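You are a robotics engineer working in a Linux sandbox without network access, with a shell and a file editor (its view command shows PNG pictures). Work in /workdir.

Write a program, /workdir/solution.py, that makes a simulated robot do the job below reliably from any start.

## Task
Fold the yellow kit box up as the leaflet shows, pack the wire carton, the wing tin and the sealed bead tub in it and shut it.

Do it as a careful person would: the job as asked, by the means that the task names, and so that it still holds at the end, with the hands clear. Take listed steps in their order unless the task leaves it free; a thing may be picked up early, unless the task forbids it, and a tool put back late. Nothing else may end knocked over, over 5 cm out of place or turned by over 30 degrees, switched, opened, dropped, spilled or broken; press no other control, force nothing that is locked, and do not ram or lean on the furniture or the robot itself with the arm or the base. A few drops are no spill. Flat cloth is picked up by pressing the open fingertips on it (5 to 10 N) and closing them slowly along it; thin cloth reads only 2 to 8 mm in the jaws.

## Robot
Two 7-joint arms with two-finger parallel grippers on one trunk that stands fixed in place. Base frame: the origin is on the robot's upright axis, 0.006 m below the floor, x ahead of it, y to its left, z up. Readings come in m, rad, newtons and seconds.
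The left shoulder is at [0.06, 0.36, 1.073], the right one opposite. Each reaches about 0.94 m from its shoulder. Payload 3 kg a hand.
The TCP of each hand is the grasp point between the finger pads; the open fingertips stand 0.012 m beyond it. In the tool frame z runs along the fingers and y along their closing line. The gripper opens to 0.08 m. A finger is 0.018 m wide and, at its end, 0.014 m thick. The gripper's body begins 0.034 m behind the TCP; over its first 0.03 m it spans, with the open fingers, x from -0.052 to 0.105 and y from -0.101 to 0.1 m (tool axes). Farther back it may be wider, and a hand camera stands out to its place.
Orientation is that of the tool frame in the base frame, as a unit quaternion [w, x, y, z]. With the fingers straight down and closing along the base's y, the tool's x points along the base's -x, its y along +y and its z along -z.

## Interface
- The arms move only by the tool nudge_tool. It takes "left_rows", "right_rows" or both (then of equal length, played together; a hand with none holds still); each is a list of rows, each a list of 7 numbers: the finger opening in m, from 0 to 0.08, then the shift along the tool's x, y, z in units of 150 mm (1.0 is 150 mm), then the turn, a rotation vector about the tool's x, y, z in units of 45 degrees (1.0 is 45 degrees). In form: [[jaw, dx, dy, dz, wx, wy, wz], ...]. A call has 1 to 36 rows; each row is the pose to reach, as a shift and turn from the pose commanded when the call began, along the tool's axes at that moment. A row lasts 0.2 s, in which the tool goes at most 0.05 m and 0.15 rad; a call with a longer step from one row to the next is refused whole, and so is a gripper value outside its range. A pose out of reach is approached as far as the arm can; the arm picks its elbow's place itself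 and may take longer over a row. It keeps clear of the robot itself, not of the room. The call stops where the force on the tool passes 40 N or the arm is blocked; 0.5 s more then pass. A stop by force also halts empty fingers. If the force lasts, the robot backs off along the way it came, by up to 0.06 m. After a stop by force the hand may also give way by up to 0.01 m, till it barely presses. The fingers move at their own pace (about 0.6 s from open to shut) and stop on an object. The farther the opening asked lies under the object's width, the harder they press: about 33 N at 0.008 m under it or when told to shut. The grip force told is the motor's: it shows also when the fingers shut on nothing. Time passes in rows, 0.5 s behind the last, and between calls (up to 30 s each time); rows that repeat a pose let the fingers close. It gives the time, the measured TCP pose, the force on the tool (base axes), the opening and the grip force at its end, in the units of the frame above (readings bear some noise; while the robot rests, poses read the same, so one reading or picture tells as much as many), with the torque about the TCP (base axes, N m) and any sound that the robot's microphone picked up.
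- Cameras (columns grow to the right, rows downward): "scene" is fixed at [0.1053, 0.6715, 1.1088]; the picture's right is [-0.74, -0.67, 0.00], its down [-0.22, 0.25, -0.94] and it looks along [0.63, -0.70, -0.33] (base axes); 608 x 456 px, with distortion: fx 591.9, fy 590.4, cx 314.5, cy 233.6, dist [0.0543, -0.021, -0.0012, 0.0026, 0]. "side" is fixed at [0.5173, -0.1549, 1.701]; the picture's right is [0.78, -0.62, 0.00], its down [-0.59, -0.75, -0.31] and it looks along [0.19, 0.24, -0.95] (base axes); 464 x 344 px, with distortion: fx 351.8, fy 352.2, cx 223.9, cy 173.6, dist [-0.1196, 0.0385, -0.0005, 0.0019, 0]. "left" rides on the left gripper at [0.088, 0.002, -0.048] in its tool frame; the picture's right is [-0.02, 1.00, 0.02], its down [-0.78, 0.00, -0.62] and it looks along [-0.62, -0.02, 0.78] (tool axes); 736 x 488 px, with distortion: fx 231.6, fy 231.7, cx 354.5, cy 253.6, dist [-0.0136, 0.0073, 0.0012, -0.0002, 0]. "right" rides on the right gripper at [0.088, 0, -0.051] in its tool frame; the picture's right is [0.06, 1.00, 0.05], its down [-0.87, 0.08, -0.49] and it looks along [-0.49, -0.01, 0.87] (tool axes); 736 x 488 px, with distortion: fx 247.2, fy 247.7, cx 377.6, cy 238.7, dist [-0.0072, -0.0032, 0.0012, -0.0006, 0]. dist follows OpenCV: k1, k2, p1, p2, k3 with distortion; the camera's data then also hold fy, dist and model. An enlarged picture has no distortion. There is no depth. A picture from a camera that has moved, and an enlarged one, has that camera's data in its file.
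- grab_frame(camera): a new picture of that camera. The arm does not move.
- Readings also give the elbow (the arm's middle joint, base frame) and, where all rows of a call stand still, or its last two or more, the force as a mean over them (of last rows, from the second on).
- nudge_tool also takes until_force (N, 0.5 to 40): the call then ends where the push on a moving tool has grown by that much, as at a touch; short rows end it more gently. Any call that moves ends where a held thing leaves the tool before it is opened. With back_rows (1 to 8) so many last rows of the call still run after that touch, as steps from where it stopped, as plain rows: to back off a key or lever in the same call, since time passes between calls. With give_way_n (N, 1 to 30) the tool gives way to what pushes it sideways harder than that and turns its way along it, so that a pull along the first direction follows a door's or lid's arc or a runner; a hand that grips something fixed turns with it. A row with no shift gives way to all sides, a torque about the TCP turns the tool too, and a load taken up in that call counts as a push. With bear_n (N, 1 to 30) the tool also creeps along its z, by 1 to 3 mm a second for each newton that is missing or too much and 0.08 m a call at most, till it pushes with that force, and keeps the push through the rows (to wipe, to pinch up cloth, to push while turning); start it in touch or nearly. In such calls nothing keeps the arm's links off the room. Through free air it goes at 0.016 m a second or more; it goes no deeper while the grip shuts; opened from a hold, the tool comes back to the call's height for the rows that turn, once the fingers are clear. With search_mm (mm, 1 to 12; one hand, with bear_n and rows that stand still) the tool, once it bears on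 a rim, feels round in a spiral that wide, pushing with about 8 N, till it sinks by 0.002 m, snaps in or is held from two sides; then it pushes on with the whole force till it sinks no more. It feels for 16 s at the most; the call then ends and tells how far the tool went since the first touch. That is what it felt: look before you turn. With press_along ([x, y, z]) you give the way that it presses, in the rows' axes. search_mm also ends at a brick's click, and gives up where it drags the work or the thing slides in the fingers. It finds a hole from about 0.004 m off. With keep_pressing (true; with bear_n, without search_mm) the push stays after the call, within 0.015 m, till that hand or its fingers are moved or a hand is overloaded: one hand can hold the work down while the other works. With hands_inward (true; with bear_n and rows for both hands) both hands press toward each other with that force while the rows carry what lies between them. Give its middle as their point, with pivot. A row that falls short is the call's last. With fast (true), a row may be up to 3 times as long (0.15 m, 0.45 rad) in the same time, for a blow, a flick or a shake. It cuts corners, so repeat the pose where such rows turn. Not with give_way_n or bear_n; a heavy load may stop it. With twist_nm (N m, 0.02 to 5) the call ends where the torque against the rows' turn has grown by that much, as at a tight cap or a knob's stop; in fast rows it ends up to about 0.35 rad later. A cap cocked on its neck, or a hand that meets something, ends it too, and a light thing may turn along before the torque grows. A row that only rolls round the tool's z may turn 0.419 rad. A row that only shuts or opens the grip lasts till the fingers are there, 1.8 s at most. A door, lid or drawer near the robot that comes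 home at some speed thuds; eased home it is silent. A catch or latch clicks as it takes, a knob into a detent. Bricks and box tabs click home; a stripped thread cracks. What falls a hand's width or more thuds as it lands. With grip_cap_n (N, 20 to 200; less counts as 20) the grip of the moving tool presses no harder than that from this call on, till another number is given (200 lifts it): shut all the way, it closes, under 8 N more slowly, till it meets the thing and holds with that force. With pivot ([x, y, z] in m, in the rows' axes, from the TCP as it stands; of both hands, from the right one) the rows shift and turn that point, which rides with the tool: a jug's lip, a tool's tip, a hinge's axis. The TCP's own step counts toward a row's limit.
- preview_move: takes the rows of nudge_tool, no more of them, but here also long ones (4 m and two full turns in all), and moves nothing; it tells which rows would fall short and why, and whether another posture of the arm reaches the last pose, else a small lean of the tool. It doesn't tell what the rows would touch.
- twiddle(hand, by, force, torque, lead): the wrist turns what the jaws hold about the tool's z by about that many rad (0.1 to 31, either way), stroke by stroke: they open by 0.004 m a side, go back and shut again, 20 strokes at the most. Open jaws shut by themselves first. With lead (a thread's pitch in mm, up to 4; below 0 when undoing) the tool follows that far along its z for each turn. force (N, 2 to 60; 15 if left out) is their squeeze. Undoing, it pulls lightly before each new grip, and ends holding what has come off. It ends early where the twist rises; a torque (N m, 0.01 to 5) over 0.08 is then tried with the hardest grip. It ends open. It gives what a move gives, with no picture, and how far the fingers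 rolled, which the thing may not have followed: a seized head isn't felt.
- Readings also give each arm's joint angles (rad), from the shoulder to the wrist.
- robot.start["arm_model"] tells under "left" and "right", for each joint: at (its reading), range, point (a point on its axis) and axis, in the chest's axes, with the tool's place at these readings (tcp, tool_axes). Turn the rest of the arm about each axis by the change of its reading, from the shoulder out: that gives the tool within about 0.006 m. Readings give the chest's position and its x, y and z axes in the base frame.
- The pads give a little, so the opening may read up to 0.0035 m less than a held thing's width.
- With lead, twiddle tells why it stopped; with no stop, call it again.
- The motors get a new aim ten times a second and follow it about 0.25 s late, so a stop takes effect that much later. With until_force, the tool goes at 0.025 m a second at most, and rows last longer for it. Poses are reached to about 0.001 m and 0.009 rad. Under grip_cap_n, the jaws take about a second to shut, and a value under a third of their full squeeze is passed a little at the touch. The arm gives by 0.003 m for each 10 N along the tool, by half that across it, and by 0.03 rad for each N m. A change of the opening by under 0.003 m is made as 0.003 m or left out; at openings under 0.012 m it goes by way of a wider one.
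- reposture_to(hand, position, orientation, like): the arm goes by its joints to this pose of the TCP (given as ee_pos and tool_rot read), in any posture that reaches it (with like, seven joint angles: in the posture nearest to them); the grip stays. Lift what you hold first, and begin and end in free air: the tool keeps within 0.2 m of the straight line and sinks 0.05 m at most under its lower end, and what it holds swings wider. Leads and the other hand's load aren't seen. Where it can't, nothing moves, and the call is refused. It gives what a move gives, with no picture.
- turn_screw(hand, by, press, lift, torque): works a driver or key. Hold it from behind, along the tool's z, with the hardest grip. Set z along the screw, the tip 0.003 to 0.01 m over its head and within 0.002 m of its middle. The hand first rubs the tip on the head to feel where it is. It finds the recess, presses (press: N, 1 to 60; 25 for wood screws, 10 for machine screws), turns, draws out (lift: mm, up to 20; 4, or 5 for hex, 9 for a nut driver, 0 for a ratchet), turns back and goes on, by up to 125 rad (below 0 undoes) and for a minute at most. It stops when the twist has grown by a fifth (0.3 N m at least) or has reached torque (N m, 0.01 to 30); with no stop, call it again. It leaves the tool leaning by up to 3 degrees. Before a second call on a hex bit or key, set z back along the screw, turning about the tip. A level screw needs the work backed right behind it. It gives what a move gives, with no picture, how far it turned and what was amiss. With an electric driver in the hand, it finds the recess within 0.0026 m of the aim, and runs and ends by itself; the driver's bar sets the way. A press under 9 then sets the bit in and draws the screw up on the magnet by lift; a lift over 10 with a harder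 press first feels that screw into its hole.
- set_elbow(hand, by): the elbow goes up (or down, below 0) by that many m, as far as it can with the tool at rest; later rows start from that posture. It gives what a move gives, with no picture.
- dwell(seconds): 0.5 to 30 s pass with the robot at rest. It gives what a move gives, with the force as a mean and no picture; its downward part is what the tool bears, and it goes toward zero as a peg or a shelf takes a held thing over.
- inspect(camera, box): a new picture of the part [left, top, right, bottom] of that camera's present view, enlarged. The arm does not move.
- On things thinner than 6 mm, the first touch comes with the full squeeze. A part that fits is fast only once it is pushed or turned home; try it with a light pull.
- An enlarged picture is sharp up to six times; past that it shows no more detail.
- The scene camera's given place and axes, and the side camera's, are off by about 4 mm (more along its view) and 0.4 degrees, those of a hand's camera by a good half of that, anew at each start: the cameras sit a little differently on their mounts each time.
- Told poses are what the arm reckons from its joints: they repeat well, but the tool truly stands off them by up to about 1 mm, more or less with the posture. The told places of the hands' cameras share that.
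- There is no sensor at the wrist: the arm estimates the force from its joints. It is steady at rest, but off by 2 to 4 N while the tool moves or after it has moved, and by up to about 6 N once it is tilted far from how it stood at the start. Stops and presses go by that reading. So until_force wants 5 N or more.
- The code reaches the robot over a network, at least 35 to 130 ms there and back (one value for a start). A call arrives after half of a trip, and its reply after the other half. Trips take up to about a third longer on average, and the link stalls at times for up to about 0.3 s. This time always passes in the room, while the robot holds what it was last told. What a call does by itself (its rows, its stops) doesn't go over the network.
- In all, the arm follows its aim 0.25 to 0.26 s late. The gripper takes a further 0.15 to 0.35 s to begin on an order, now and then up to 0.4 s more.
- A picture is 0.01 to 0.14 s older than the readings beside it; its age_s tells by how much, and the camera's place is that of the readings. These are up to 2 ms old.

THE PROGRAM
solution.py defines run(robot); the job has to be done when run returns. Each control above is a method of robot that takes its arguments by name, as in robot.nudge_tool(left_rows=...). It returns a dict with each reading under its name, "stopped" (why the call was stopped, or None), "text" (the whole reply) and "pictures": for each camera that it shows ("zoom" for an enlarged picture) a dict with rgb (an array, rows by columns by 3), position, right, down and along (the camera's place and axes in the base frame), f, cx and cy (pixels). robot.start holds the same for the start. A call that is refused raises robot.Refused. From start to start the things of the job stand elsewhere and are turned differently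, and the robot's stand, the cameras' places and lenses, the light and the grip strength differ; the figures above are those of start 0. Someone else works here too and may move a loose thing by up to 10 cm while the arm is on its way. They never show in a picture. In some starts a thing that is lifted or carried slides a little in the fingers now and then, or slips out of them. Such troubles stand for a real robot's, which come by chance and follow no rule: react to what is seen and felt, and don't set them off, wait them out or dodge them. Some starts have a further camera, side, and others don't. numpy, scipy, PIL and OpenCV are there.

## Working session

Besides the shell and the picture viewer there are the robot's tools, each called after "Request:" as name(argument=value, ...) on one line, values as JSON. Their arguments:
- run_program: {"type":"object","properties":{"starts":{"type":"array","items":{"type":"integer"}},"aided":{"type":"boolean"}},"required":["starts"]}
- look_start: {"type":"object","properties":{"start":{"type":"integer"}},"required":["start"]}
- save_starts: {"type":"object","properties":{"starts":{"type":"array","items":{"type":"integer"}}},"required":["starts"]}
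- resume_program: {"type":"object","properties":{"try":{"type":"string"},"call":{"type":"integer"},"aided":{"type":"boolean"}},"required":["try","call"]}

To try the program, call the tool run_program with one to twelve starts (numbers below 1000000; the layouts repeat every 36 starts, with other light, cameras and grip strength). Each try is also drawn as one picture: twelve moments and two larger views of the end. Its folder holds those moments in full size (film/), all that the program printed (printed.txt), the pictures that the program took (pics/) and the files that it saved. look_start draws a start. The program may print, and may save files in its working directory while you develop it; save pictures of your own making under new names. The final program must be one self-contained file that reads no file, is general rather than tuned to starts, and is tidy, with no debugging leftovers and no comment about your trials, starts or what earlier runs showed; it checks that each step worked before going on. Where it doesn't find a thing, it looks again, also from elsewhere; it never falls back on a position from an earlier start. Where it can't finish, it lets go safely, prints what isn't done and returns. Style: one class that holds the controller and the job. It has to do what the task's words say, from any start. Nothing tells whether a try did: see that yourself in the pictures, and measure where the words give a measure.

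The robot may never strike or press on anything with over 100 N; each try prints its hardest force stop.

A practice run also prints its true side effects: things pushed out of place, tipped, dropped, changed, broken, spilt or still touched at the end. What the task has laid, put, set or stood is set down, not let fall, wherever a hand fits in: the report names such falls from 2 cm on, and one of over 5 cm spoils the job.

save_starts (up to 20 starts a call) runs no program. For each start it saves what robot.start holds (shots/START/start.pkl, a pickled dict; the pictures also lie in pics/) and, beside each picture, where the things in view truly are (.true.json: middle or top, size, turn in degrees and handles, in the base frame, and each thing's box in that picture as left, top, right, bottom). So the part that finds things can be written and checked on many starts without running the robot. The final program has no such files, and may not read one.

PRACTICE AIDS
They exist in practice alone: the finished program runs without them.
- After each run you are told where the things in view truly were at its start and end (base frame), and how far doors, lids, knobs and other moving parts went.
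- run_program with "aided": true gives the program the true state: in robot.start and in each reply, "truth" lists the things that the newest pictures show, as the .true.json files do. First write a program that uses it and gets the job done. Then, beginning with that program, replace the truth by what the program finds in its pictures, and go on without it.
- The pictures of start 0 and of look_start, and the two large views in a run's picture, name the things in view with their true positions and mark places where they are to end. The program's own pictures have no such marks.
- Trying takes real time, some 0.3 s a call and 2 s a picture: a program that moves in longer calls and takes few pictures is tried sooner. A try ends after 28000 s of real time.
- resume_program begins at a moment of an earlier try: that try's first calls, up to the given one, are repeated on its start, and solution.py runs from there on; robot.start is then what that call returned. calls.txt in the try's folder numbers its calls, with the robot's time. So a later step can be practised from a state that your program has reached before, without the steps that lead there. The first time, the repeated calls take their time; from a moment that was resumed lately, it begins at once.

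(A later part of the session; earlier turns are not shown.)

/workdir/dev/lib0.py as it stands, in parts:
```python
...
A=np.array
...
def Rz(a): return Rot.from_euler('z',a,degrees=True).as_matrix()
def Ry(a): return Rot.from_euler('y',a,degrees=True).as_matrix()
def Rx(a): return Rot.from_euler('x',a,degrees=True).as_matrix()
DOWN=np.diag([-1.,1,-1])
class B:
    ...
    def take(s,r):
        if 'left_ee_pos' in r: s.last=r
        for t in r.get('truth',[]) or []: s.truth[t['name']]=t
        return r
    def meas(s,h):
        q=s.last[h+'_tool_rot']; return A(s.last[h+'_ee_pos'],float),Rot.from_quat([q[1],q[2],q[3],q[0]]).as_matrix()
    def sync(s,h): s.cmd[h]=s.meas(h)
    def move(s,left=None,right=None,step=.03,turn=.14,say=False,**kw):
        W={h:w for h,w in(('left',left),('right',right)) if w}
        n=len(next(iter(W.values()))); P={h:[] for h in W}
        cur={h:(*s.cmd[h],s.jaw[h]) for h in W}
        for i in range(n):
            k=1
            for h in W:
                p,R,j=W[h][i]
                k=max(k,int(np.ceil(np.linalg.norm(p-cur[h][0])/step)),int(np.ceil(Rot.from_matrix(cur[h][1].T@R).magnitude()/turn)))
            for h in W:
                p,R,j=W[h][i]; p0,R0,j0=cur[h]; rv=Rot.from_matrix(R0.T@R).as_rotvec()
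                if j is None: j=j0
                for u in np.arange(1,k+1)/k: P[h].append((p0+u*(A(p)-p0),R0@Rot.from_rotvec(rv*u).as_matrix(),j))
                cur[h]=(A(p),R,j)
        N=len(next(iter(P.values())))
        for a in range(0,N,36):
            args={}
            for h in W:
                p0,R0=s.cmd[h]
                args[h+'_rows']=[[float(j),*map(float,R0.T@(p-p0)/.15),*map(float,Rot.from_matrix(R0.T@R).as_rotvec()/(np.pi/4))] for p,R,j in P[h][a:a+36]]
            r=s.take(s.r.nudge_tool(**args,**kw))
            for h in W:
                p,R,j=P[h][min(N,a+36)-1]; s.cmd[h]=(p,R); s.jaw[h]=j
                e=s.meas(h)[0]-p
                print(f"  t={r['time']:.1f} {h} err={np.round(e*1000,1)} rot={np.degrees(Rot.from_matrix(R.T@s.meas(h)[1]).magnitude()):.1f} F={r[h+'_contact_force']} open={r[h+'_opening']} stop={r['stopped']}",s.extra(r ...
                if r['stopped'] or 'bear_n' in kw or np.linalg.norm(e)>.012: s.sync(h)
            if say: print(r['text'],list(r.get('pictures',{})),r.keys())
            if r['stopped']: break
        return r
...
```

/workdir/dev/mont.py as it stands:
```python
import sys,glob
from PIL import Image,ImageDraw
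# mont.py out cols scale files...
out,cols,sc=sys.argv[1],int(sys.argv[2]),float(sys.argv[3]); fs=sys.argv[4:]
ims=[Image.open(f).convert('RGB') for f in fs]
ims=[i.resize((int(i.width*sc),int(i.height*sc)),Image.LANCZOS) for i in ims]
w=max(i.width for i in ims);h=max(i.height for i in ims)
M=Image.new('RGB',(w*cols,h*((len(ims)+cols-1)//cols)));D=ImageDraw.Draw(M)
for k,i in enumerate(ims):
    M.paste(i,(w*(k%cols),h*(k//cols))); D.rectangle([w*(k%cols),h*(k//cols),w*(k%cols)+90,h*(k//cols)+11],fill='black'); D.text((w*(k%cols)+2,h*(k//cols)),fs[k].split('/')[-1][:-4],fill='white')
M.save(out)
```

```bash
cd /workdir; python3 - <<'E'
s=open('dev/lib0.py').read()
i=s.index("                print(f\"  t=")
s=s[:i]+'''                log(f" {h[0]} e={np.round(e*1000,1).tolist()} r={np.degrees(Rot.from_matrix(R.T@s.meas(h)[1]).magnitude()):.1f} F={r[h+'_contact_force']} o={r[h+'_opening']*1000:.1f}".replace(', ',','),(r['stopped'] or '')[:90],*s.extra(r))
                if r['stopped'] or 'bear_n' in kw or np.linalg.norm(e)>.012: s.sync(h)
            if say: log(r['text'])
            if r['stopped']: break
        return r
    def extra(s,r):
        return [l[:170] for l in r['text'].split('\\n') if not l.startswith(('left_','right_','chest','time','left joints','right joints','stop'))]
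    def ang(s,cam=None):
        if cam: r=s.take(s.r.grab_frame(camera=cam))
        else: r=s.last
        T=r.get('truth') or []
        log('   ANG',cam or '',' '.join(''.join(w[0] for w in t['name'][15:].split())+'=%.0f'%t['now'] for t in T if 'now' in t and abs(t['now'])>.4),[(t['centre'],t['yaw'],t['tilt']) for t in T if t['name']=='yellow kit box'])
    def press(s,h,n,keep=True,d=(0,0,-1),rows=8):
        kw=dict(keep_pressing=True) if keep else {}
        return s.move(**{h:[(*s.cmd[h],None)]*rows},bear_n=n,press_along=[float(v) for v in s.cmd[h][1].T@A(d)],**kw)
def log(*a):
    with open('log.txt','a') as f: print(*a,file=f)
tip=lambda p,R,j=0.,o=(0,0,12): (p-R@A(o)/1000,R,j)
'''
open('dev/lib0.py','w').write(s)
E
cat > dev/L <<'E'
#!/bin/bash
cd /workdir; d=$(ls -d runs/* | tail -1); echo $d $(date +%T); cut -c1-${2:-260} $d/log.txt | tail -${1:-80}
E
chmod +x dev/L
cat > dev/e2.py <<'E'
def run(robot):
    b=B(robot); t=b.truth['yellow kit box']; c=A(t['centre']); Q=Rz(t['yaw'])
    W=lambda x,y,z: c+Q@A([x,y,z-1.5])/1000
    RR=Q@Rx(30)@Rz(90)@DOWN; RL=Q@Rz(-90)@DOWN
    b.move(left=[tip(W(-142,45,60),RL)],right=[tip(W(20,-45,60),RR,o=(9,0,12))])
    b.move(left=[tip(W(-142,45,6),RL)],right=[tip(W(20,-45,7),RR,o=(9,0,12))])
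    b.press('right',15)
    b.press('left',5,False)
    z0=b.meas('left')[0][2]-.012; log('table',z0,c)
    c[2]=z0+.0015
    b.ang('left')
    def arc(a,r=44.3): a=np.radians(a); return tip(W(-76.5-r*np.cos(a)-1.5*np.sin(a)-14,45,1.2+r*np.sin(a)),RL)
    b.move(left=[tip(W(-142,45,1.2),RL)])
    for r in (47,46,45,44,43,42,41):
        b.move(left=[arc(0,r)])
        if b.last['left_contact_force'][0]<-4: break
    log(r)
    for a0 in (0,15,30,45):
        b.move(left=[arc(a,r) for a in range(a0+3,a0+16,3)]); b.ang()
    b.ang('scene');b.ang('left')
    for x in (-90,-80,-70,-60):
        b.move(left=[tip(W(x-14,45,34),RL)],step=.004); b.ang()
        b.move(left=[tip(W(-125-14,45,34),RL)],step=.01); b.ang()
    b.take(robot.dwell(seconds=10)); b.ang('left')
    b.ang('scene')
E
cat dev/lib0.py dev/e2.py > solution.py
```

```text
(no output)
```

Request:
run_program(starts=[16], aided=true)

```text
start 16: the program ran to its end; ended at 53 s after 30 calls; force stops 0; side effects: kit box is still touched; picture: runs/006_start16/film.png
truly, at the start (base frame, m): yellow kit box middle [0.682, 0.075, 0.747], turned -1.0 degrees; wire carton middle [0.741, -0.137, 0.754], turned 63.0 degrees; yellow kit box inside top [0.682, 0.077, 0.749], turned -1.0 degrees; wing tin middle [0.661, -0.159, 0.754], turned 122.0 degrees; sealed bead tub middle [0.562, -0.139, 0.756], turned 136.0 degrees; round punch middle [0.571, -0.302, 0.774], turned -73.0 degrees; round punch middle [0.612, -0.29, 0.774], turned -73.0 degrees; round punch middle [0.654, -0.277, 0.774], turned -73.0 degrees; yellow kit box left back ear middle [0.585, 0.171, 0.747], turned to 0.0 degrees (shut 90.0, open 0.0); yellow kit box left lid wing middle [0.597, 0.263, 0.747], turned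 to 0.0 degrees (shut 90.0, open 0.0); round punch middle [0.695, -0.265, 0.774], turned -73.0 degrees; guide plate middle [0.609, -0.454, 0.753], turned -91.0 degrees; punch stand middle [0.674, -0.271, 0.753], turned -73.0 degrees; round punch middle [0.736, -0.253, 0.774], turned -73.0 degrees; cutter die middle [0.721, -0.437, 0.771], turned -97.0 degrees; yellow kit box left side middle [0.582, 0.077, 0.747], turned to -0.0 degrees (shut 90.0, open 0.0)
truly, at the end (base frame, m): yellow kit box middle [0.685, 0.075, 0.747], turned -2.0 degrees; wire carton middle [0.741, -0.137, 0.754], turned 63.0 degrees; yellow kit box inside top [0.685, 0.077, 0.749], turned -2.0 degrees; wing tin middle [0.661, -0.159, 0.754], turned 122.0 degrees; sealed bead tub middle [0.562, -0.139, 0.756], turned 136.0 degrees; yellow kit box front wall middle [0.682, -0.019, 0.747], turned to 0.0 degrees (shut 90.0, open 0.0); yellow kit box left side middle [0.586, 0.078, 0.747], turned to 0.6 degrees (shut 90.0, open 0.0); yellow kit box left back ear middle [0.589, 0.172, 0.747], turned to 0.0 degrees (shut 90.0, open 0.0); yellow kit box wall top middle [0.681, -0.045, 0.747], turned to -0.0 degrees (shut 90.0, open 0.0); yellow kit box right side middle [0.784, 0.073, 0.747], turned to 0.0 degrees (shut 90.0, open 0.0); yellow kit box right front ear middle [0.781, -0.024, 0.747], turned to 0.0 degrees (shut 90.0, open 0.0); yellow kit box inner wall middle [0.681, -0.07, 0.747], turned to -0.0 degrees (shut 90.0, open 0.0); yellow kit box left front ear middle [0.583, -0.018, 0.747], turned to 0.0 degrees (shut 90.0, open 0.0); yellow kit box back wall middle [0.688, 0.17, 0.747], turned to 0.0 degrees (shut 90.0, open 0.0); yellow kit box right back ear middle [0.786, 0.166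, 0.747], turned to 0.0 degrees (shut 90.0, open 0.0); yellow kit box left lid wing middle [0.601, 0.264, 0.747], turned to 0.0 degrees (shut 90.0, open 0.0)
truly, parts that move: yellow kit box left back ear turns from 90 (shut) to 0 (open) degrees: 0 at the start, 0 to 0 on the way, 0 at the end; yellow kit box left lid wing turns from 90 (shut) to 0 (open) degrees: 0 at the start, 0 to 0 on the way, 0 at the end; yellow kit box left side turns from 90 (shut) to 0 (open) degrees: -0 at the start, -0 to 0.6 on the way, 0.6 at the end; yellow kit box front wall turns from 90 (shut) to 0 (open) degrees: -0 at the start, -0 to -0 on the way, 0 at the end; yellow kit box wall top turns from 90 (shut) to 0 (open) degrees: -0 at the start, -0 to -0 on the way, -0 at the end; yellow kit box right side turns from 90 (shut) to 0 (open) degrees: -0 at the start, -0 to -0 on the way, 0 at the end; yellow kit box right front ear turns from 90 (shut) to 0 (open) degrees: -0 at the start, -0 to -0 on the way, 0 at the end; yellow kit box inner wall turns from 90 (shut) to 0 (open) degrees: 0 at the start, 0 to 0 on the way, -0 at the end
```

```bash
/workdir/dev/L
```

```text
runs/006_start16 09:20:33
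 l e=[-0.3,0.2,-0.1] r=0.5 F=[1.1,1.1,-0.7] o=0.0 
 r e=[0.4,0.5,-0.4] r=0.1 F=[-0.8,0.0,-0.6] o=0.0 
 l e=[-0.1,-0.2,0.4] r=0.2 F=[0.0,1.3,0.4] o=0.0 
 r e=[-0.2,0.9,-0.3] r=0.2 F=[-1.7,-0.9,0.7] o=0.0 
 r e=[1.2,1.1,-4.1] r=0.4 F=[-4.1,-0.9,14.8] o=0.0 
 l e=[-0.4,-0.3,-6.1] r=0.2 F=[1.3,1.8,3.6] o=0.0 
table 0.7454 [0.682 0.075 0.747]
   ANG left  [([0.683, 0.075, 0.747], -1.0, 0)]
 l e=[-0.4,0.9,-1.0] r=0.4 F=[1.5,1.0,1.1] o=0.0 
 l e=[-0.2,-0.1,-0.6] r=0.4 F=[0.6,1.3,0.3] o=0.0 
 l e=[-0.1,0.6,-1.1] r=0.4 F=[0.1,0.5,0.9] o=0.0 
 l e=[-0.5,0.1,-0.8] r=0.4 F=[0.5,0.5,0.3] o=0.0 
 l e=[-0.4,0.9,-0.8] r=0.4 F=[0.3,0.3,0.2] o=0.0 
 l e=[-0.3,0.2,-1.1] r=0.4 F=[-0.1,0.8,1.4] o=0.0 
 l e=[-0.8,0.4,-1.0] r=0.4 F=[-1.4,-0.8,-0.1] o=0.0 
 l e=[-0.4,1.4,-1.0] r=0.4 F=[-2.7,0.9,-0.2] o=0.0 
41
 l e=[-0.0,0.2,-0.9] r=0.4 F=[0.9,0.5,0.0] o=0.0 
   ANG  ls=1 [([0.684, 0.075, 0.747], -2.0, 0)]
 l e=[-0.0,0.4,-0.8] r=0.4 F=[0.2,0.9,-1.0] o=0.0 
   ANG  ls=1 [([0.685, 0.075, 0.747], -2.0, 0)]
 l e=[-0.4,0.8,-0.9] r=0.4 F=[0.7,0.8,0.3] o=0.0 
   ANG  ls=1 [([0.685, 0.075, 0.747], -2.0, 0)]
 l e=[0.4,1.0,-0.7] r=0.4 F=[0.7,-0.1,-1.5] o=0.0 
   ANG  ls=1 [([0.685, 0.075, 0.747], -2.0, 0)]
   ANG scene ls=1 [([0.685, 0.075, 0.747], -2.0, 0)]
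   ANG left ls=1 [([0.685, 0.075, 0.747], -2.0, 0)]
 l e=[-0.3,0.4,-1.1] r=0.3 F=[-0.5,1.0,-0.3] o=0.0 
   ANG  ls=1 [([0.685, 0.075, 0.747], -2.0, 0)]
 l e=[0.3,0.9,-0.6] r=0.4 F=[1.1,0.5,-0.5] o=0.0 
   ANG  ls=1 [([0.685, 0.075, 0.747], -2.0, 0)]
 l e=[0.1,0.8,-1.0] r=0.4 F=[-0.5,0.7,0.6] o=0.0 
   ANG  ls=1 [([0.685, 0.075, 0.747], -2.0, 0)]
 l e=[-0.1,0.1,-1.1] r=0.4 F=[0.9,1.6,-0.2] o=0.0 
   ANG  ls=1 [([0.685, 0.075, 0.747], -2.0, 0)]
 l e=[-0.3,0.8,-0.7] r=0.4 F=[-0.2,1.2,0.6] o=0.0 
   ANG  ls=1 [([0.685, 0.075, 0.747], -2.0, 0)]
 l e=[0.1,0.9,-0.7] r=0.4 F=[0.6,0.1,0.5] o=0.0 
   ANG  ls=1 [([0.685, 0.075, 0.747], -2.0, 0)]
 l e=[-0.1,1.2,-1.1] r=0.4 F=[0.4,0.3,0.6] o=0.0 
   ANG  ls=1 [([0.685, 0.075, 0.747], -2.0, 0)]
 l e=[-0.2,0.2,-0.6] r=0.4 F=[0.6,1.4,1.5] o=0.0 
   ANG  ls=1 [([0.685, 0.075, 0.747], -2.0, 0)]
   ANG left ls=1 [([0.685, 0.075, 0.747], -2.0, 0)]
   ANG scene ls=1 [([0.685, 0.075, 0.747], -2.0, 0)]
```

```bash
cd /workdir; cat > dev/e2.py <<'E'
def run(robot):
    b=B(robot); t=b.truth['yellow kit box']; c=A(t['centre']); Q=Rz(t['yaw'])
    W=lambda x,y,z: c+Q@A([x,y,z-1.5])/1000
    RR=Q@Rz(180)@DOWN; RL=Q@DOWN
    b.move(left=[tip(W(-137,0,60),RL)],right=[tip(W(40,-150,160),Rz(90)@DOWN,.07)])
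    b.move(right=[tip(W(30,0,100),RR,.07)])
    b.move(left=[tip(W(-137,0,6),RL)],right=[tip(W(30,0,7),RR,.07)])
    b.press('right',25)
    b.press('left',5,False)
    z0=b.meas('left')[0][2]-.012; log('table',z0,c)
    c[2]=z0+.0015
    b.ang('left'); b.ang('scene');b.ang('left')
    b.move(left=[tip(W(-133,0,1.2),RL)])
    b.press('left',10,False,d=Q[:,0])
    b.ang()
    p=b.meas('left')[0]; log(Q.T@(p-c))
    b.move(left=[(p+[0,0,.012],RL,0)],step=.001,bear_n=10,press_along=[-1,0,0]); b.ang()
    p=b.meas('left')[0]; log(Q.T@(p-c))
    b.move(left=[(p+[0,0,.016],RL,0)],step=.001,bear_n=6,press_along=[-1,0,0]); b.ang()
    p=b.meas('left')[0]; log(Q.T@(p-c))
    b.ang('scene');b.ang('left')
    if b.truth['yellow kit box left side']['now']<10: return
    for x in (-90,-80,-70,-60):
        b.move(left=[tip(W(x-9,0,28),RL)],step=.004); b.ang()
        b.move(left=[tip(W(-125-9,0,28),RL)],step=.01); b.ang()
    b.take(robot.dwell(seconds=10)); b.ang('left')
    b.ang('scene')
E
cat dev/lib0.py dev/e2.py > solution.py
```

```text
(no output)
```

Request:
run_program(starts=[16], aided=true)

```text
start 16: the program ran to its end; ended at 17 s after 14 calls; force stops 0; side effects: none; picture: runs/007_start16/film.png
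truly, at the start (base frame, m): yellow kit box middle [0.682, 0.075, 0.747], turned -1.0 degrees; wire carton middle [0.741, -0.137, 0.754], turned 63.0 degrees; yellow kit box inside top [0.682, 0.077, 0.749], turned -1.0 degrees; wing tin middle [0.661, -0.159, 0.754], turned 122.0 degrees; sealed bead tub middle [0.562, -0.139, 0.756], turned 136.0 degrees; round punch middle [0.571, -0.302, 0.774], turned -73.0 degrees; round punch middle [0.612, -0.29, 0.774], turned -73.0 degrees; round punch middle [0.654, -0.277, 0.774], turned -73.0 degrees; yellow kit box left back ear middle [0.585, 0.171, 0.747], turned to 0.0 degrees (shut 90.0, open 0.0); yellow kit box left lid wing middle [0.597, 0.263, 0.747], turned to 0.0 degrees (shut 90.0, open 0.0); round punch middle [0.695, -0.265, 0.774], turned -73.0 degrees; guide plate middle [0.609, -0.454, 0.753], turned -91.0 degrees; punch stand middle [0.674, -0.271, 0.753], turned -73.0 degrees; round punch middle [0.736, -0.253, 0.774], turned -73.0 degrees; cutter die middle [0.721, -0.437, 0.771], turned -97.0 degrees; yellow kit box left side middle [0.582, 0.077, 0.747], turned to -0.0 degrees (shut 90.0, open 0.0)
truly, at the end (base frame, m): yellow kit box middle [0.682, 0.075, 0.747], turned -1.0 degrees; wire carton middle [0.741, -0.137, 0.754], turned 63.0 degrees; yellow kit box inside top [0.682, 0.077, 0.749], turned -1.0 degrees; wing tin middle [0.661, -0.159, 0.754], turned 122.0 degrees; sealed bead tub middle [0.562, -0.139, 0.756], turned 136.0 degrees; yellow kit box left side middle [0.582, 0.077, 0.747], turned to -0.0 degrees (shut 90.0, open 0.0); yellow kit box front wall middle [0.679, -0.019, 0.747], turned to -0.0 degrees (shut 90.0, open 0.0); yellow kit box wall top middle [0.679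, -0.045, 0.747], turned to -0.0 degrees (shut 90.0, open 0.0); yellow kit box right front ear middle [0.778, -0.024, 0.747], turned to -0.0 degrees (shut 90.0, open 0.0); yellow kit box right side middle [0.781, 0.073, 0.747], turned to -0.0 degrees (shut 90.0, open 0.0); yellow kit box left back ear middle [0.585, 0.171, 0.747], turned to 0.0 degrees (shut 90.0, open 0.0); yellow kit box left front ear middle [0.58, -0.02, 0.747], turned to -0.0 degrees (shut 90.0, open 0.0); yellow kit box inner wall middle [0.678, -0.071, 0.747], turned to 0.0 degrees (shut 90.0, open 0.0); yellow kit box back wall middle [0.684, 0.169, 0.747], turned to -0.0 degrees (shut 90.0, open 0.0); yellow kit box right back ear middle [0.783, 0.166, 0.747], turned to 0.0 degrees (shut 90.0, open 0.0); yellow kit box left lid wing middle [0.597, 0.263, 0.747], turned to 0.0 degrees (shut 90.0, open 0.0)
truly, parts that move: yellow kit box left back ear turns from 90 (shut) to 0 (open) degrees: 0 at the start, 0 to 0 on the way, 0 at the end; yellow kit box left lid wing turns from 90 (shut) to 0 (open) degrees: 0 at the start, 0 to 0 on the way, 0 at the end; yellow kit box left side turns from 90 (shut) to 0 (open) degrees: -0 at the start, -0 to -0 on the way, -0 at the end; yellow kit box left front ear turns from 90 (shut) to 0 (open) degrees: -0 at the start, -0 to -0 on the way, -0 at the end; yellow kit box inner wall turns from 90 (shut) to 0 (open) degrees: 0 at the start, 0 to 0 on the way, 0 at the end; yellow kit box wall top turns from 90 (shut) to 0 (open) degrees: -0 at the start, -0 to -0 on the way, -0 at the end; yellow kit box front wall turns from 90 (shut) to 0 (open) degrees: -0 at the start, -0 to -0 on the way, -0 at the end; yellow kit box back wall turns from 90 (shut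) to 0 (open) degrees: -0 at the start, -0 to -0 on the way, -0 at the end
```

```bash
/workdir/dev/L
```

```text
runs/007_start16 09:21:11
 l e=[-0.2,0.5,0.4] r=0.2 F=[0.7,1.4,-0.1] o=0.0 
 r e=[0.5,0.2,0.0] r=0.3 F=[0.1,0.4,1.1] o=70.0 
 r e=[2.6,-49.9,19.3] r=29.9 F=[-0.9,0.0,0.4] o=70.0  right hand out of reach, approached as far as the arm can: row 9 (row 9: the arm would meet the other arm; short by 0.013 m and 0.122 rad)
 l e=[-0.1,0.4,43.7] r=0.2 F=[1.6,1.9,0.8] o=0.0  right hand out of reach, approached as far as the arm can: row 1 (row 1: the arm would meet the other arm; short by 0.025 m and 0.105 rad)
 r e=[2.6,-49.9,112.6] r=29.9 F=[-0.9,0.0,0.4] o=70.0  right hand out of reach, approached as far as the arm can: row 1 (row 1: the arm would meet the other arm; short by 0.025 m and 0.105 rad)
 r e=[0.2,0.1,-46.5] r=0.0 F=[-1.6,0.0,1.2] o=70.0 
 l e=[-0.2,-0.3,-13.6] r=0.0 F=[0.7,1.1,0.7] o=0.0 
table 0.7816 [0.682 0.075 0.747]
   ANG left  [([0.682, 0.075, 0.747], -1.0, 0)]
   ANG scene  [([0.682, 0.075, 0.747], -1.0, 0)]
   ANG left  [([0.682, 0.075, 0.747], -1.0, 0)]
 l e=[-3.5,-0.2,-1.3] r=0.2 F=[0.4,1.4,0.5] o=0.0  left hand out of reach, approached as far as the arm can: row 1 (row 1: the arm would meet the other arm; short by 0.004 m and 0.0 rad)
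 l e=[-3.6,-0.2,-1.4] r=0.2 F=[0.3,1.4,0.5] o=0.0  left hand out of reach, approached as far as the arm can: row 1 (row 1: the arm would meet the robot's body; short by 0.0 m and 0.0 rad)
   ANG   [([0.682, 0.075, 0.747], -1.0, 0)]
[-0.1366 -0.0003  0.0103]
 l e=[0.0,0.0,-12.0] r=0.2 F=[0.2,1.4,0.5] o=0.0  left hand out of reach, approached as far as the arm can: row 1 (row 1: the arm would meet the robot's body; short by 0.001 m and 0.0 rad)
   ANG   [([0.682, 0.075, 0.747], -1.0, 0)]
[-0.1366 -0.0003  0.0103]
 l e=[1.0,0.5,-15.7] r=0.2 F=[1.1,0.8,0.0] o=0.0  left hand out of reach, approached as far as the arm can: row 1 (row 1: the arm would meet the robot's body; short by 0.001 m and 0.0 rad)
   ANG   [([0.682, 0.075, 0.747], -1.0, 0)]
[-0.1356  0.0002  0.0106]
   ANG scene  [([0.682, 0.075, 0.747], -1.0, 0)]
   ANG left  [([0.682, 0.075, 0.747], -1.0, 0)]
```

```bash
cd /workdir; python3 - <<'E'
s=open('dev/e2.py').read()
s=s.replace("RR=Q@Rz(180)@DOWN; RL=Q@DOWN","RR=Q@Rx(45)@Rz(90)@DOWN; RL=Q@DOWN")
s=s.replace("right=[tip(W(40,-150,160),Rz(90)@DOWN,.07)])\n    b.move(right=[tip(W(30,0,100),RR,.07)])","right=[tip(W(20,-30,60),RR,.08,(9,0,12))])")
s=s.replace("tip(W(30,0,7),RR,.07)","tip(W(20,-30,7),RR,.08,(9,0,12))")
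s=s.replace("W(-137,0,","W(-137,50,").replace("W(-133,0,","W(-133,50,").replace("-9,0,28","-9,50,28")
open('dev/e2.py','w').write(s)
E
cat dev/lib0.py dev/e2.py > solution.py
```

```text
(no output)
```

Request:
run_program(starts=[16], aided=true)

```text
start 16: the program ran to its end; ended at 19 s after 13 calls; force stops 1, the hardest at 40 N; side effects: kit box is still touched; kit box roll is still touched; kit box inner is still touched; kit box left side is still touched; picture: runs/008_start16/film.png
truly, at the start (base frame, m): yellow kit box middle [0.682, 0.075, 0.747], turned -1.0 degrees; wire carton middle [0.741, -0.137, 0.754], turned 63.0 degrees; yellow kit box inside top [0.682, 0.077, 0.749], turned -1.0 degrees; wing tin middle [0.661, -0.159, 0.754], turned 122.0 degrees; sealed bead tub middle [0.562, -0.139, 0.756], turned 136.0 degrees; round punch middle [0.571, -0.302, 0.774], turned -73.0 degrees; round punch middle [0.612, -0.29, 0.774], turned -73.0 degrees; round punch middle [0.654, -0.277, 0.774], turned -73.0 degrees; yellow kit box left back ear middle [0.585, 0.171, 0.747], turned to 0.0 degrees (shut 90.0, open 0.0); yellow kit box left lid wing middle [0.597, 0.263, 0.747], turned to 0.0 degrees (shut 90.0, open 0.0); round punch middle [0.695, -0.265, 0.774], turned -73.0 degrees; guide plate middle [0.609, -0.454, 0.753], turned -91.0 degrees; punch stand middle [0.674, -0.271, 0.753], turned -73.0 degrees; round punch middle [0.736, -0.253, 0.774], turned -73.0 degrees; cutter die middle [0.721, -0.437, 0.771], turned -97.0 degrees; yellow kit box left side middle [0.582, 0.077, 0.747], turned to -0.0 degrees (shut 90.0, open 0.0)
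truly, at the end (base frame, m): yellow kit box middle [0.708, 0.064, 0.759], turned -9.0 degrees; wire carton middle [0.741, -0.141, 0.754], turned 66.0 degrees; yellow kit box inside top [0.708, 0.065, 0.761], turned -9.0 degrees; wing tin middle [0.661, -0.159, 0.754], turned 122.0 degrees; sealed bead tub middle [0.562, -0.139, 0.756], turned 136.0 degrees; yellow kit box left back ear middle [0.625, 0.171, 0.773], turned to 0.0 degrees (shut 90.0, open 0.0); yellow kit box left side middle [0.61, 0.079, 0.763], turned to 9.1 degrees (shut 90.0, open 0.0); yellow kit box front wall middle [0.693, -0.029, 0.749], turned to 1.8 degrees (shut 90.0, open 0.0); yellow kit box right side middle [0.806, 0.048, 0.759], turned to 0.0 degrees (shut 90.0, open 0.0); yellow kit box wall top middle [0.689, -0.054, 0.747], turned to 2.4 degrees (shut 90.0, open 0.0); yellow kit box back wall middle [0.723, 0.156, 0.769], turned to -1.1 degrees (shut 90.0, open 0.0); yellow kit box right front ear middle [0.791, -0.047, 0.749], turned to 2.3 degrees (shut 90.0, open 0.0); yellow kit box left front ear middle [0.596, -0.016, 0.753], turned to 1.6 degrees (shut 90.0, open 0.0); yellow kit box inner wall middle [0.685, -0.08, 0.747], turned to 2.2 degrees (shut 90.0, open 0.0); yellow kit box left lid wing middle [0.649, 0.26, 0.777], turned to 0.0 degrees (shut 90.0, open 0.0); yellow kit box right back ear middle [0.82, 0.14, 0.769], turned to 0.0 degrees (shut 90.0, open 0.0)
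truly, parts that move: yellow kit box left back ear turns from 90 (shut) to 0 (open) degrees: 0 at the start, 0 to 0 on the way, 0 at the end; yellow kit box left lid wing turns from 90 (shut) to 0 (open) degrees: 0 at the start, 0 to 0 on the way, 0 at the end; yellow kit box left side turns from 90 (shut) to 0 (open) degrees: -0 at the start, -0 to 9.1 on the way, 9.1 at the end; yellow kit box front wall turns from 90 (shut) to 0 (open) degrees: -0 at the start, -0 to 1.8 on the way, 1.8 at the end; yellow kit box right side turns from 90 (shut) to 0 (open) degrees: -0 at the start, -0 to -0 on the way, 0 at the end; yellow kit box wall top turns from 90 (shut) to 0 (open) degrees: -0 at the start, -0.2 to 2.4 on the way, 2.4 at the end; yellow kit box right front ear turns from 90 (shut) to 0 (open) degrees: -0 at the start, -0 to 2.3 on the way, 2.3 at the end; yellow kit box inner wall turns from 90 (shut) to 0 (open) degrees: 0 at the start, 0 to 2.2 on the way, 2.2 at the end
```

```bash
/workdir/dev/L; cd /workdir; d=$(ls -d runs/* | tail -1); python3 dev/mont.py pics/m.png 2 1 $(ls $d/pics/*scene.png | tail -2) $(ls $d/pics/*left.png | tail -2)
```

```text
runs/008_start16 09:22:14
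 l e=[-0.7,-0.3,0.3] r=0.2 F=[0.7,1.3,-0.2] o=0.0 
 r e=[0.1,0.5,0.5] r=0.1 F=[-0.3,-0.8,-0.8] o=79.9 
 l e=[0.0,0.2,0.7] r=0.1 F=[0.4,0.7,0.7] o=0.0 
 r e=[0.9,1.4,8.0] r=2.3 F=[-3.7,1.9,15.0] o=79.9 
 r e=[1.3,2.1,4.5] r=3.9 F=[-5.2,4.2,24.0] o=79.9 
 l e=[-0.8,0.1,-6.1] r=0.1 F=[1.1,1.6,4.7] o=0.0 
table 0.7454 [0.682 0.075 0.747]
   ANG left  [([0.682, 0.075, 0.747], -1.0, 0)]
   ANG scene  [([0.682, 0.075, 0.747], -1.0, 0)]
   ANG left  [([0.682, 0.075, 0.747], -1.0, 0)]
 l e=[0.6,0.4,-1.1] r=0.1 F=[0.1,1.8,2.9] o=0.0 
 l e=[3.2,-0.7,-1.1] r=0.1 F=[0.9,1.1,0.4] o=9.5 stopped in row 2 (left hand): the force on the tool passed its limit at 40 N (the readings
   ANG   [([0.684, 0.071, 0.747], -2.0, 0)]
[-0.1298  0.0493  0.0106]
 l e=[23.6,1.6,-1.4] r=0.4 F=[-3.0,3.3,-0.8] o=0.0 
   ANG  ls=2 wt=1 bw=-1 iw=2 [([0.701, 0.066, 0.753], -7.0, 3)]
[-0.1062  0.0514  0.0212]
 l e=[9.3,0.2,-1.5] r=0.4 F=[-3.3,2.0,-2.3] o=0.0 
   ANG  ls=9 fw=2 wt=2 bw=-1 rfe=2 lfe=2 iw=2 [([0.708, 0.064, 0.759], -9.0, 6)]
[-0.0969  0.0517  0.0357]
   ANG scene ls=9 fw=2 wt=2 bw=-1 rfe=2 lfe=2 iw=2 [([0.708, 0.064, 0.759], -9.0, 6)]
   ANG left ls=9 fw=2 wt=2 bw=-1 rfe=2 lfe=2 iw=2 [([0.708, 0.064, 0.759], -9.0, 6)]
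```

View /workdir/pics/m.png

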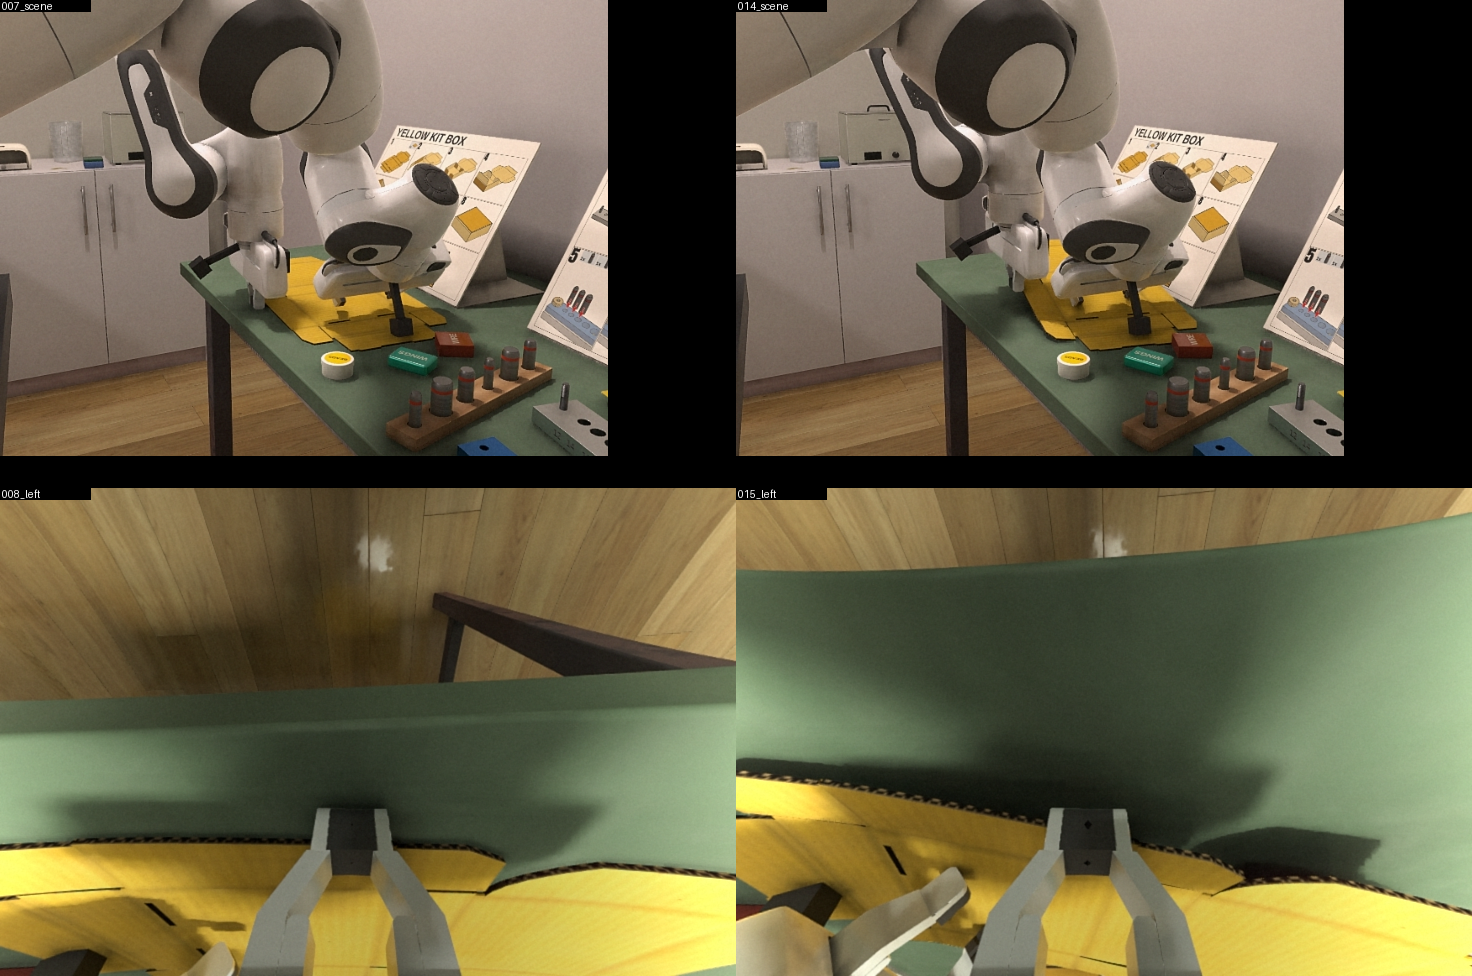

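```bash
cd /workdir; python3 - <<'E'
s=open('dev/e2.py').read()
s=s.replace("Rx(45)","Rx(25)").replace("W(20,-30,","W(10,-55,").replace(",50,",",60,")
s=s.replace("    b.move(left=[tip(W(-133,60,1.2),RL)])","    b.move(left=[tip(W(-137,60,5),RL)]); b.sync('left')\n    b.move(left=[tip(W(-133,60,1.3),RL)])")
s=s.replace("b.ang('left'); b.ang('scene');b.ang('left')","b.ang('left')")
s=s.replace("b.press('left',10,","b.press('left',7,").replace("bear_n=10","bear_n=7").replace("bear_n=6","bear_n=4")
open('dev/e2.py','w').write(s)
E
cat dev/lib0.py dev/e2.py > solution.py
```

```text
(no output)
```

Request:
run_program(starts=[16], aided=true)

```text
start 16: the program ran to its end; ended at 21 s after 12 calls; force stops 0; side effects: kit box is still touched; picture: runs/009_start16/film.png
truly, at the start (base frame, m): yellow kit box middle [0.682, 0.075, 0.747], turned -1.0 degrees; wire carton middle [0.741, -0.137, 0.754], turned 63.0 degrees; yellow kit box inside top [0.682, 0.077, 0.749], turned -1.0 degrees; wing tin middle [0.661, -0.159, 0.754], turned 122.0 degrees; sealed bead tub middle [0.562, -0.139, 0.756], turned 136.0 degrees; round punch middle [0.571, -0.302, 0.774], turned -73.0 degrees; round punch middle [0.612, -0.29, 0.774], turned -73.0 degrees; round punch middle [0.654, -0.277, 0.774], turned -73.0 degrees; yellow kit box left back ear middle [0.585, 0.171, 0.747], turned to 0.0 degrees (shut 90.0, open 0.0); yellow kit box left lid wing middle [0.597, 0.263, 0.747], turned to 0.0 degrees (shut 90.0, open 0.0); round punch middle [0.695, -0.265, 0.774], turned -73.0 degrees; guide plate middle [0.609, -0.454, 0.753], turned -91.0 degrees; punch stand middle [0.674, -0.271, 0.753], turned -73.0 degrees; round punch middle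 [0.736, -0.253, 0.774], turned -73.0 degrees; cutter die middle [0.721, -0.437, 0.771], turned -97.0 degrees; yellow kit box left side middle [0.582, 0.077, 0.747], turned to -0.0 degrees (shut 90.0, open 0.0)
truly, at the end (base frame, m): yellow kit box middle [0.685, 0.075, 0.747], turned -2.0 degrees; wire carton middle [0.741, -0.137, 0.754], turned 63.0 degrees; yellow kit box inside top [0.686, 0.077, 0.749], turned -2.0 degrees; wing tin middle [0.661, -0.159, 0.754], turned 122.0 degrees; sealed bead tub middle [0.562, -0.139, 0.756], turned 136.0 degrees; yellow kit box front wall middle [0.682, -0.019, 0.747], turned to 0.0 degrees (shut 90.0, open 0.0); yellow kit box left back ear middle [0.59, 0.172, 0.748], turned to 0.0 degrees (shut 90.0, open 0.0); yellow kit box left side middle [0.586, 0.079, 0.748], turned to 1.3 degrees (shut 90.0, open 0.0); yellow kit box wall top middle [0.681, -0.045, 0.747], turned to -0.0 degrees (shut 90.0, open 0.0); yellow kit box inner wall middle [0.68, -0.07, 0.747], turned to -0.0 degrees (shut 90.0, open 0.0); yellow kit box right front ear middle [0.781, -0.025, 0.747], turned to 0.0 degrees (shut 90.0, open 0.0); yellow kit box back wall middle [0.689, 0.17, 0.747], turned to 0.0 degrees (shut 90.0, open 0.0); yellow kit box right side middle [0.785, 0.072, 0.747], turned to 0.0 degrees (shut 90.0, open 0.0); yellow kit box left front ear middle [0.583, -0.018, 0.748], turned to 0.0 degrees (shut 90.0, open 0.0); yellow kit box left lid wing middle [0.603, 0.264, 0.747], turned to 0.0 degrees (shut 90.0, open 0.0); yellow kit box lid middle [0.692, 0.259, 0.747], turned to -0.0 degrees (shut 90.0, open 0.0)
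truly, parts that move: yellow kit box left back ear turns from 90 (shut) to 0 (open) degrees: 0 at the start, 0 to 0 on the way, 0 at the end; yellow kit box left lid wing turns from 90 (shut) to 0 (open) degrees: 0 at the start, 0 to 0 on the way, 0 at the end; yellow kit box left side turns from 90 (shut) to 0 (open) degrees: -0 at the start, -0 to 1.3 on the way, 1.3 at the end; yellow kit box front wall turns from 90 (shut) to 0 (open) degrees: -0 at the start, -0 to -0 on the way, 0 at the end; yellow kit box wall top turns from 90 (shut) to 0 (open) degrees: -0 at the start, -0 to -0 on the way, -0 at the end; yellow kit box inner wall turns from 90 (shut) to 0 (open) degrees: 0 at the start, 0 to 0 on the way, -0 at the end; yellow kit box right front ear turns from 90 (shut) to 0 (open) degrees: -0 at the start, -0 to -0 on the way, 0 at the end; yellow kit box right side turns from 90 (shut) to 0 (open) degrees: -0 at the start, -0 to -0 on the way, 0 at the end
```

```bash
/workdir/dev/L; cd /workdir; d=$(ls -d runs/* | tail -1); python3 dev/mont.py pics/m.png 2 1 $(ls $d/pics/*scene.png | tail -2) $(ls $d/pics/*left.png | tail -2)
```

```text
runs/009_start16 09:23:14
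 l e=[0.0,0.0,-0.3] r=0.3 F=[0.6,0.8,-0.3] o=0.0 
 r e=[1.0,0.3,-0.2] r=0.4 F=[-0.2,-1.2,-0.3] o=79.9 
 l e=[0.1,-0.3,-0.2] r=0.3 F=[0.8,0.6,0.8] o=0.0 
 r e=[0.3,0.1,-0.1] r=0.2 F=[-1.0,-1.1,-0.1] o=79.9 
 r e=[1.4,0.5,-4.3] r=0.1 F=[-7.5,-2.8,25.4] o=79.9 
 l e=[-0.4,-0.1,-6.2] r=0.2 F=[1.4,2.1,3.8] o=0.0 
table 0.7453 [0.682 0.075 0.747]
   ANG left  [([0.683, 0.075, 0.747], -1.0, 0)]
 l e=[-0.1,0.7,-0.7] r=0.4 F=[1.8,0.6,0.2] o=0.0 
 l e=[-0.2,-0.0,0.0] r=0.2 F=[0.5,0.9,0.2] o=0.0 
 l e=[5.9,-0.3,-0.8] r=0.3 F=[-6.3,3.2,1.5] o=0.0 
   ANG   [([0.685, 0.075, 0.747], -2.0, 0)]
[-0.1271  0.0598  0.011 ]
 l e=[20.3,-0.9,0.6] r=0.2 F=[0.6,0.1,-0.4] o=0.0 
   ANG  ls=1 [([0.685, 0.075, 0.747], -2.0, 0)]
[-0.1068  0.0592  0.0236]
 l e=[25.3,-0.3,0.1] r=0.2 F=[0.1,1.1,-0.2] o=0.0 
   ANG  ls=1 [([0.685, 0.075, 0.747], -2.0, 0)]
[-0.0814  0.0594  0.0397]
   ANG scene ls=1 [([0.685, 0.075, 0.747], -2.0, 0)]
   ANG left ls=1 [([0.685, 0.075, 0.747], -2.0, 0)]
```

```bash
cd /workdir; cat > dev/e3.py <<'E'
def run(robot):
    b=B(robot); t=b.truth['yellow kit box']; c=A(t['centre']); Q=Rz(t['yaw'])
    W=lambda x,y,z: c+Q@A([x,y,z-1.5])/1000
    RR=Q@Rx(25)@Rz(90)@DOWN; RL=Q@Ry(-3)@Rz(-90)@DOWN
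    o=(0,-40,12)
    b.move(left=[tip(W(-127,45,60),RL,.08,o)],right=[tip(W(0,-50,60),RR,.08,(9,0,12))])
    b.move(left=[tip(W(-127,45,6),RL,.08,o)],right=[tip(W(0,-50,7),RR,.08,(9,0,12))])
    b.press('right',30)
    b.press('left',4,False)
    p,R=b.meas('left'); z0=(p+R@A(o)/1000)[2]; log('table',z0,c)
    c[2]=z0+.0015
    b.ang('left')
    b.move(left=[tip(W(-127,45,5),RL,.08,o)]); b.sync('left')
    ls=lambda: b.truth['yellow kit box left side']['now']
    for n in (5,9,14):
        b.move(left=[tip(W(-124,45,5),RL,.08,o),tip(W(-124,45,1.),RL,.08,o)])
        b.press('left',n,False,d=Q[:,0])
        p=b.meas('left')[0]; log(Q.T@(p+RL@A(o)/1000-c))
        for h in (1.5,3,6,10,15):
            b.move(left=[(p+Q@[n*.00015+h*h/90e3,0,h/1000],RL,.08)],step=.002); log(h,ls())
        if ls()>10: break
    b.ang('left')
    if ls()<10: return
    b.move(left=[(p+Q@[n*.00015+(45-np.sqrt(45**2-h*h))/1000,0,h/1000],RL,.08) for h in (18,21,24,27,30)],step=.004); b.ang()
    for x in (-100,-90,-80,-70,-60,-50):
        b.move(left=[tip(W(x,45,30),RL,.08,o)],step=.004); b.ang()
        b.move(left=[tip(W(-125,45,30),RL,.08,o)],step=.01); b.ang()
    b.take(robot.dwell(seconds=10)); b.ang('left')
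    b.ang('scene')
E
cat dev/lib0.py dev/e3.py > solution.py
```

```text
(no output)
```

Request:
run_program(starts=[16], aided=true)

```text
start 16: the program ran to its end; ended at 69 s after 37 calls; force stops 0; side effects: kit box is still touched; picture: runs/010_start16/film.png
truly, at the start (base frame, m): yellow kit box middle [0.682, 0.075, 0.747], turned -1.0 degrees; wire carton middle [0.741, -0.137, 0.754], turned 63.0 degrees; yellow kit box inside top [0.682, 0.077, 0.749], turned -1.0 degrees; wing tin middle [0.661, -0.159, 0.754], turned 122.0 degrees; sealed bead tub middle [0.562, -0.139, 0.756], turned 136.0 degrees; round punch middle [0.571, -0.302, 0.774], turned -73.0 degrees; round punch middle [0.612, -0.29, 0.774], turned -73.0 degrees; round punch middle [0.654, -0.277, 0.774], turned -73.0 degrees; yellow kit box left back ear middle [0.585, 0.171, 0.747], turned to 0.0 degrees (shut 90.0, open 0.0); yellow kit box left lid wing middle [0.597, 0.263, 0.747], turned to 0.0 degrees (shut 90.0, open 0.0); round punch middle [0.695, -0.265, 0.774], turned -73.0 degrees; guide plate middle [0.609, -0.454, 0.753], turned -91.0 degrees; punch stand middle [0.674, -0.271, 0.753], turned -73.0 degrees; round punch middle [0.736, -0.253, 0.774], turned -73.0 degrees; cutter die middle [0.721, -0.437, 0.771], turned -97.0 degrees; yellow kit box left side middle [0.582, 0.077, 0.747], turned to -0.0 degrees (shut 90.0, open 0.0)
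truly, at the end (base frame, m): yellow kit box middle [0.687, 0.075, 0.747], turned -2.0 degrees; wire carton middle [0.741, -0.137, 0.754], turned 63.0 degrees; yellow kit box inside top [0.687, 0.077, 0.749], turned -2.0 degrees; wing tin middle [0.661, -0.159, 0.754], turned 122.0 degrees; sealed bead tub middle [0.562, -0.139, 0.756], turned 136.0 degrees; yellow kit box front wall middle [0.684, -0.019, 0.747], turned to 0.0 degrees (shut 90.0, open 0.0); yellow kit box left side middle [0.588, 0.079, 0.748], turned to 1.4 degrees (shut 90.0, open 0.0); yellow kit box left back ear middle [0.592, 0.172, 0.748], turned to 0.0 degrees (shut 90.0, open 0.0); yellow kit box wall top middle [0.683, -0.045, 0.747], turned to -0.0 degrees (shut 90.0, open 0.0); yellow kit box inner wall middle [0.682, -0.071, 0.747], turned to -0.0 degrees (shut 90.0, open 0.0); yellow kit box right side middle [0.786, 0.072, 0.747], turned to 0.0 degrees (shut 90.0, open 0.0); yellow kit box right front ear middle [0.783, -0.025, 0.747], turned to 0.0 degrees (shut 90.0, open 0.0); yellow kit box back wall middle [0.69, 0.169, 0.747], turned to 0.0 degrees (shut 90.0, open 0.0); yellow kit box left front ear middle [0.585, -0.018, 0.748], turned to 0.0 degrees (shut 90.0, open 0.0); yellow kit box left lid wing middle [0.605, 0.264, 0.747], turned to 0.0 degrees (shut 90.0, open 0.0); yellow kit box right back ear middle [0.789, 0.165, 0.747], turned to 0.0 degrees (shut 90.0, open 0.0)
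truly, parts that move: yellow kit box left back ear turns from 90 (shut) to 0 (open) degrees: 0 at the start, 0 to 0 on the way, 0 at the end; yellow kit box left lid wing turns from 90 (shut) to 0 (open) degrees: 0 at the start, 0 to 0 on the way, 0 at the end; yellow kit box left side turns from 90 (shut) to 0 (open) degrees: -0 at the start, -0 to 16.8 on the way, 1.4 at the end; yellow kit box front wall turns from 90 (shut) to 0 (open) degrees: -0 at the start, -0 to -0 on the way, 0 at the end; yellow kit box wall top turns from 90 (shut) to 0 (open) degrees: -0 at the start, -0 to -0 on the way, -0 at the end; yellow kit box inner wall turns from 90 (shut) to 0 (open) degrees: 0 at the start, 0 to 0 on the way, -0 at the end; yellow kit box back wall turns from 90 (shut) to 0 (open) degrees: -0 at the start, -0 to -0 on the way, 0 at the end; yellow kit box right side turns from 90 (shut) to 0 (open) degrees: -0 at the start, -0 to -0 on the way, 0 at the end
```

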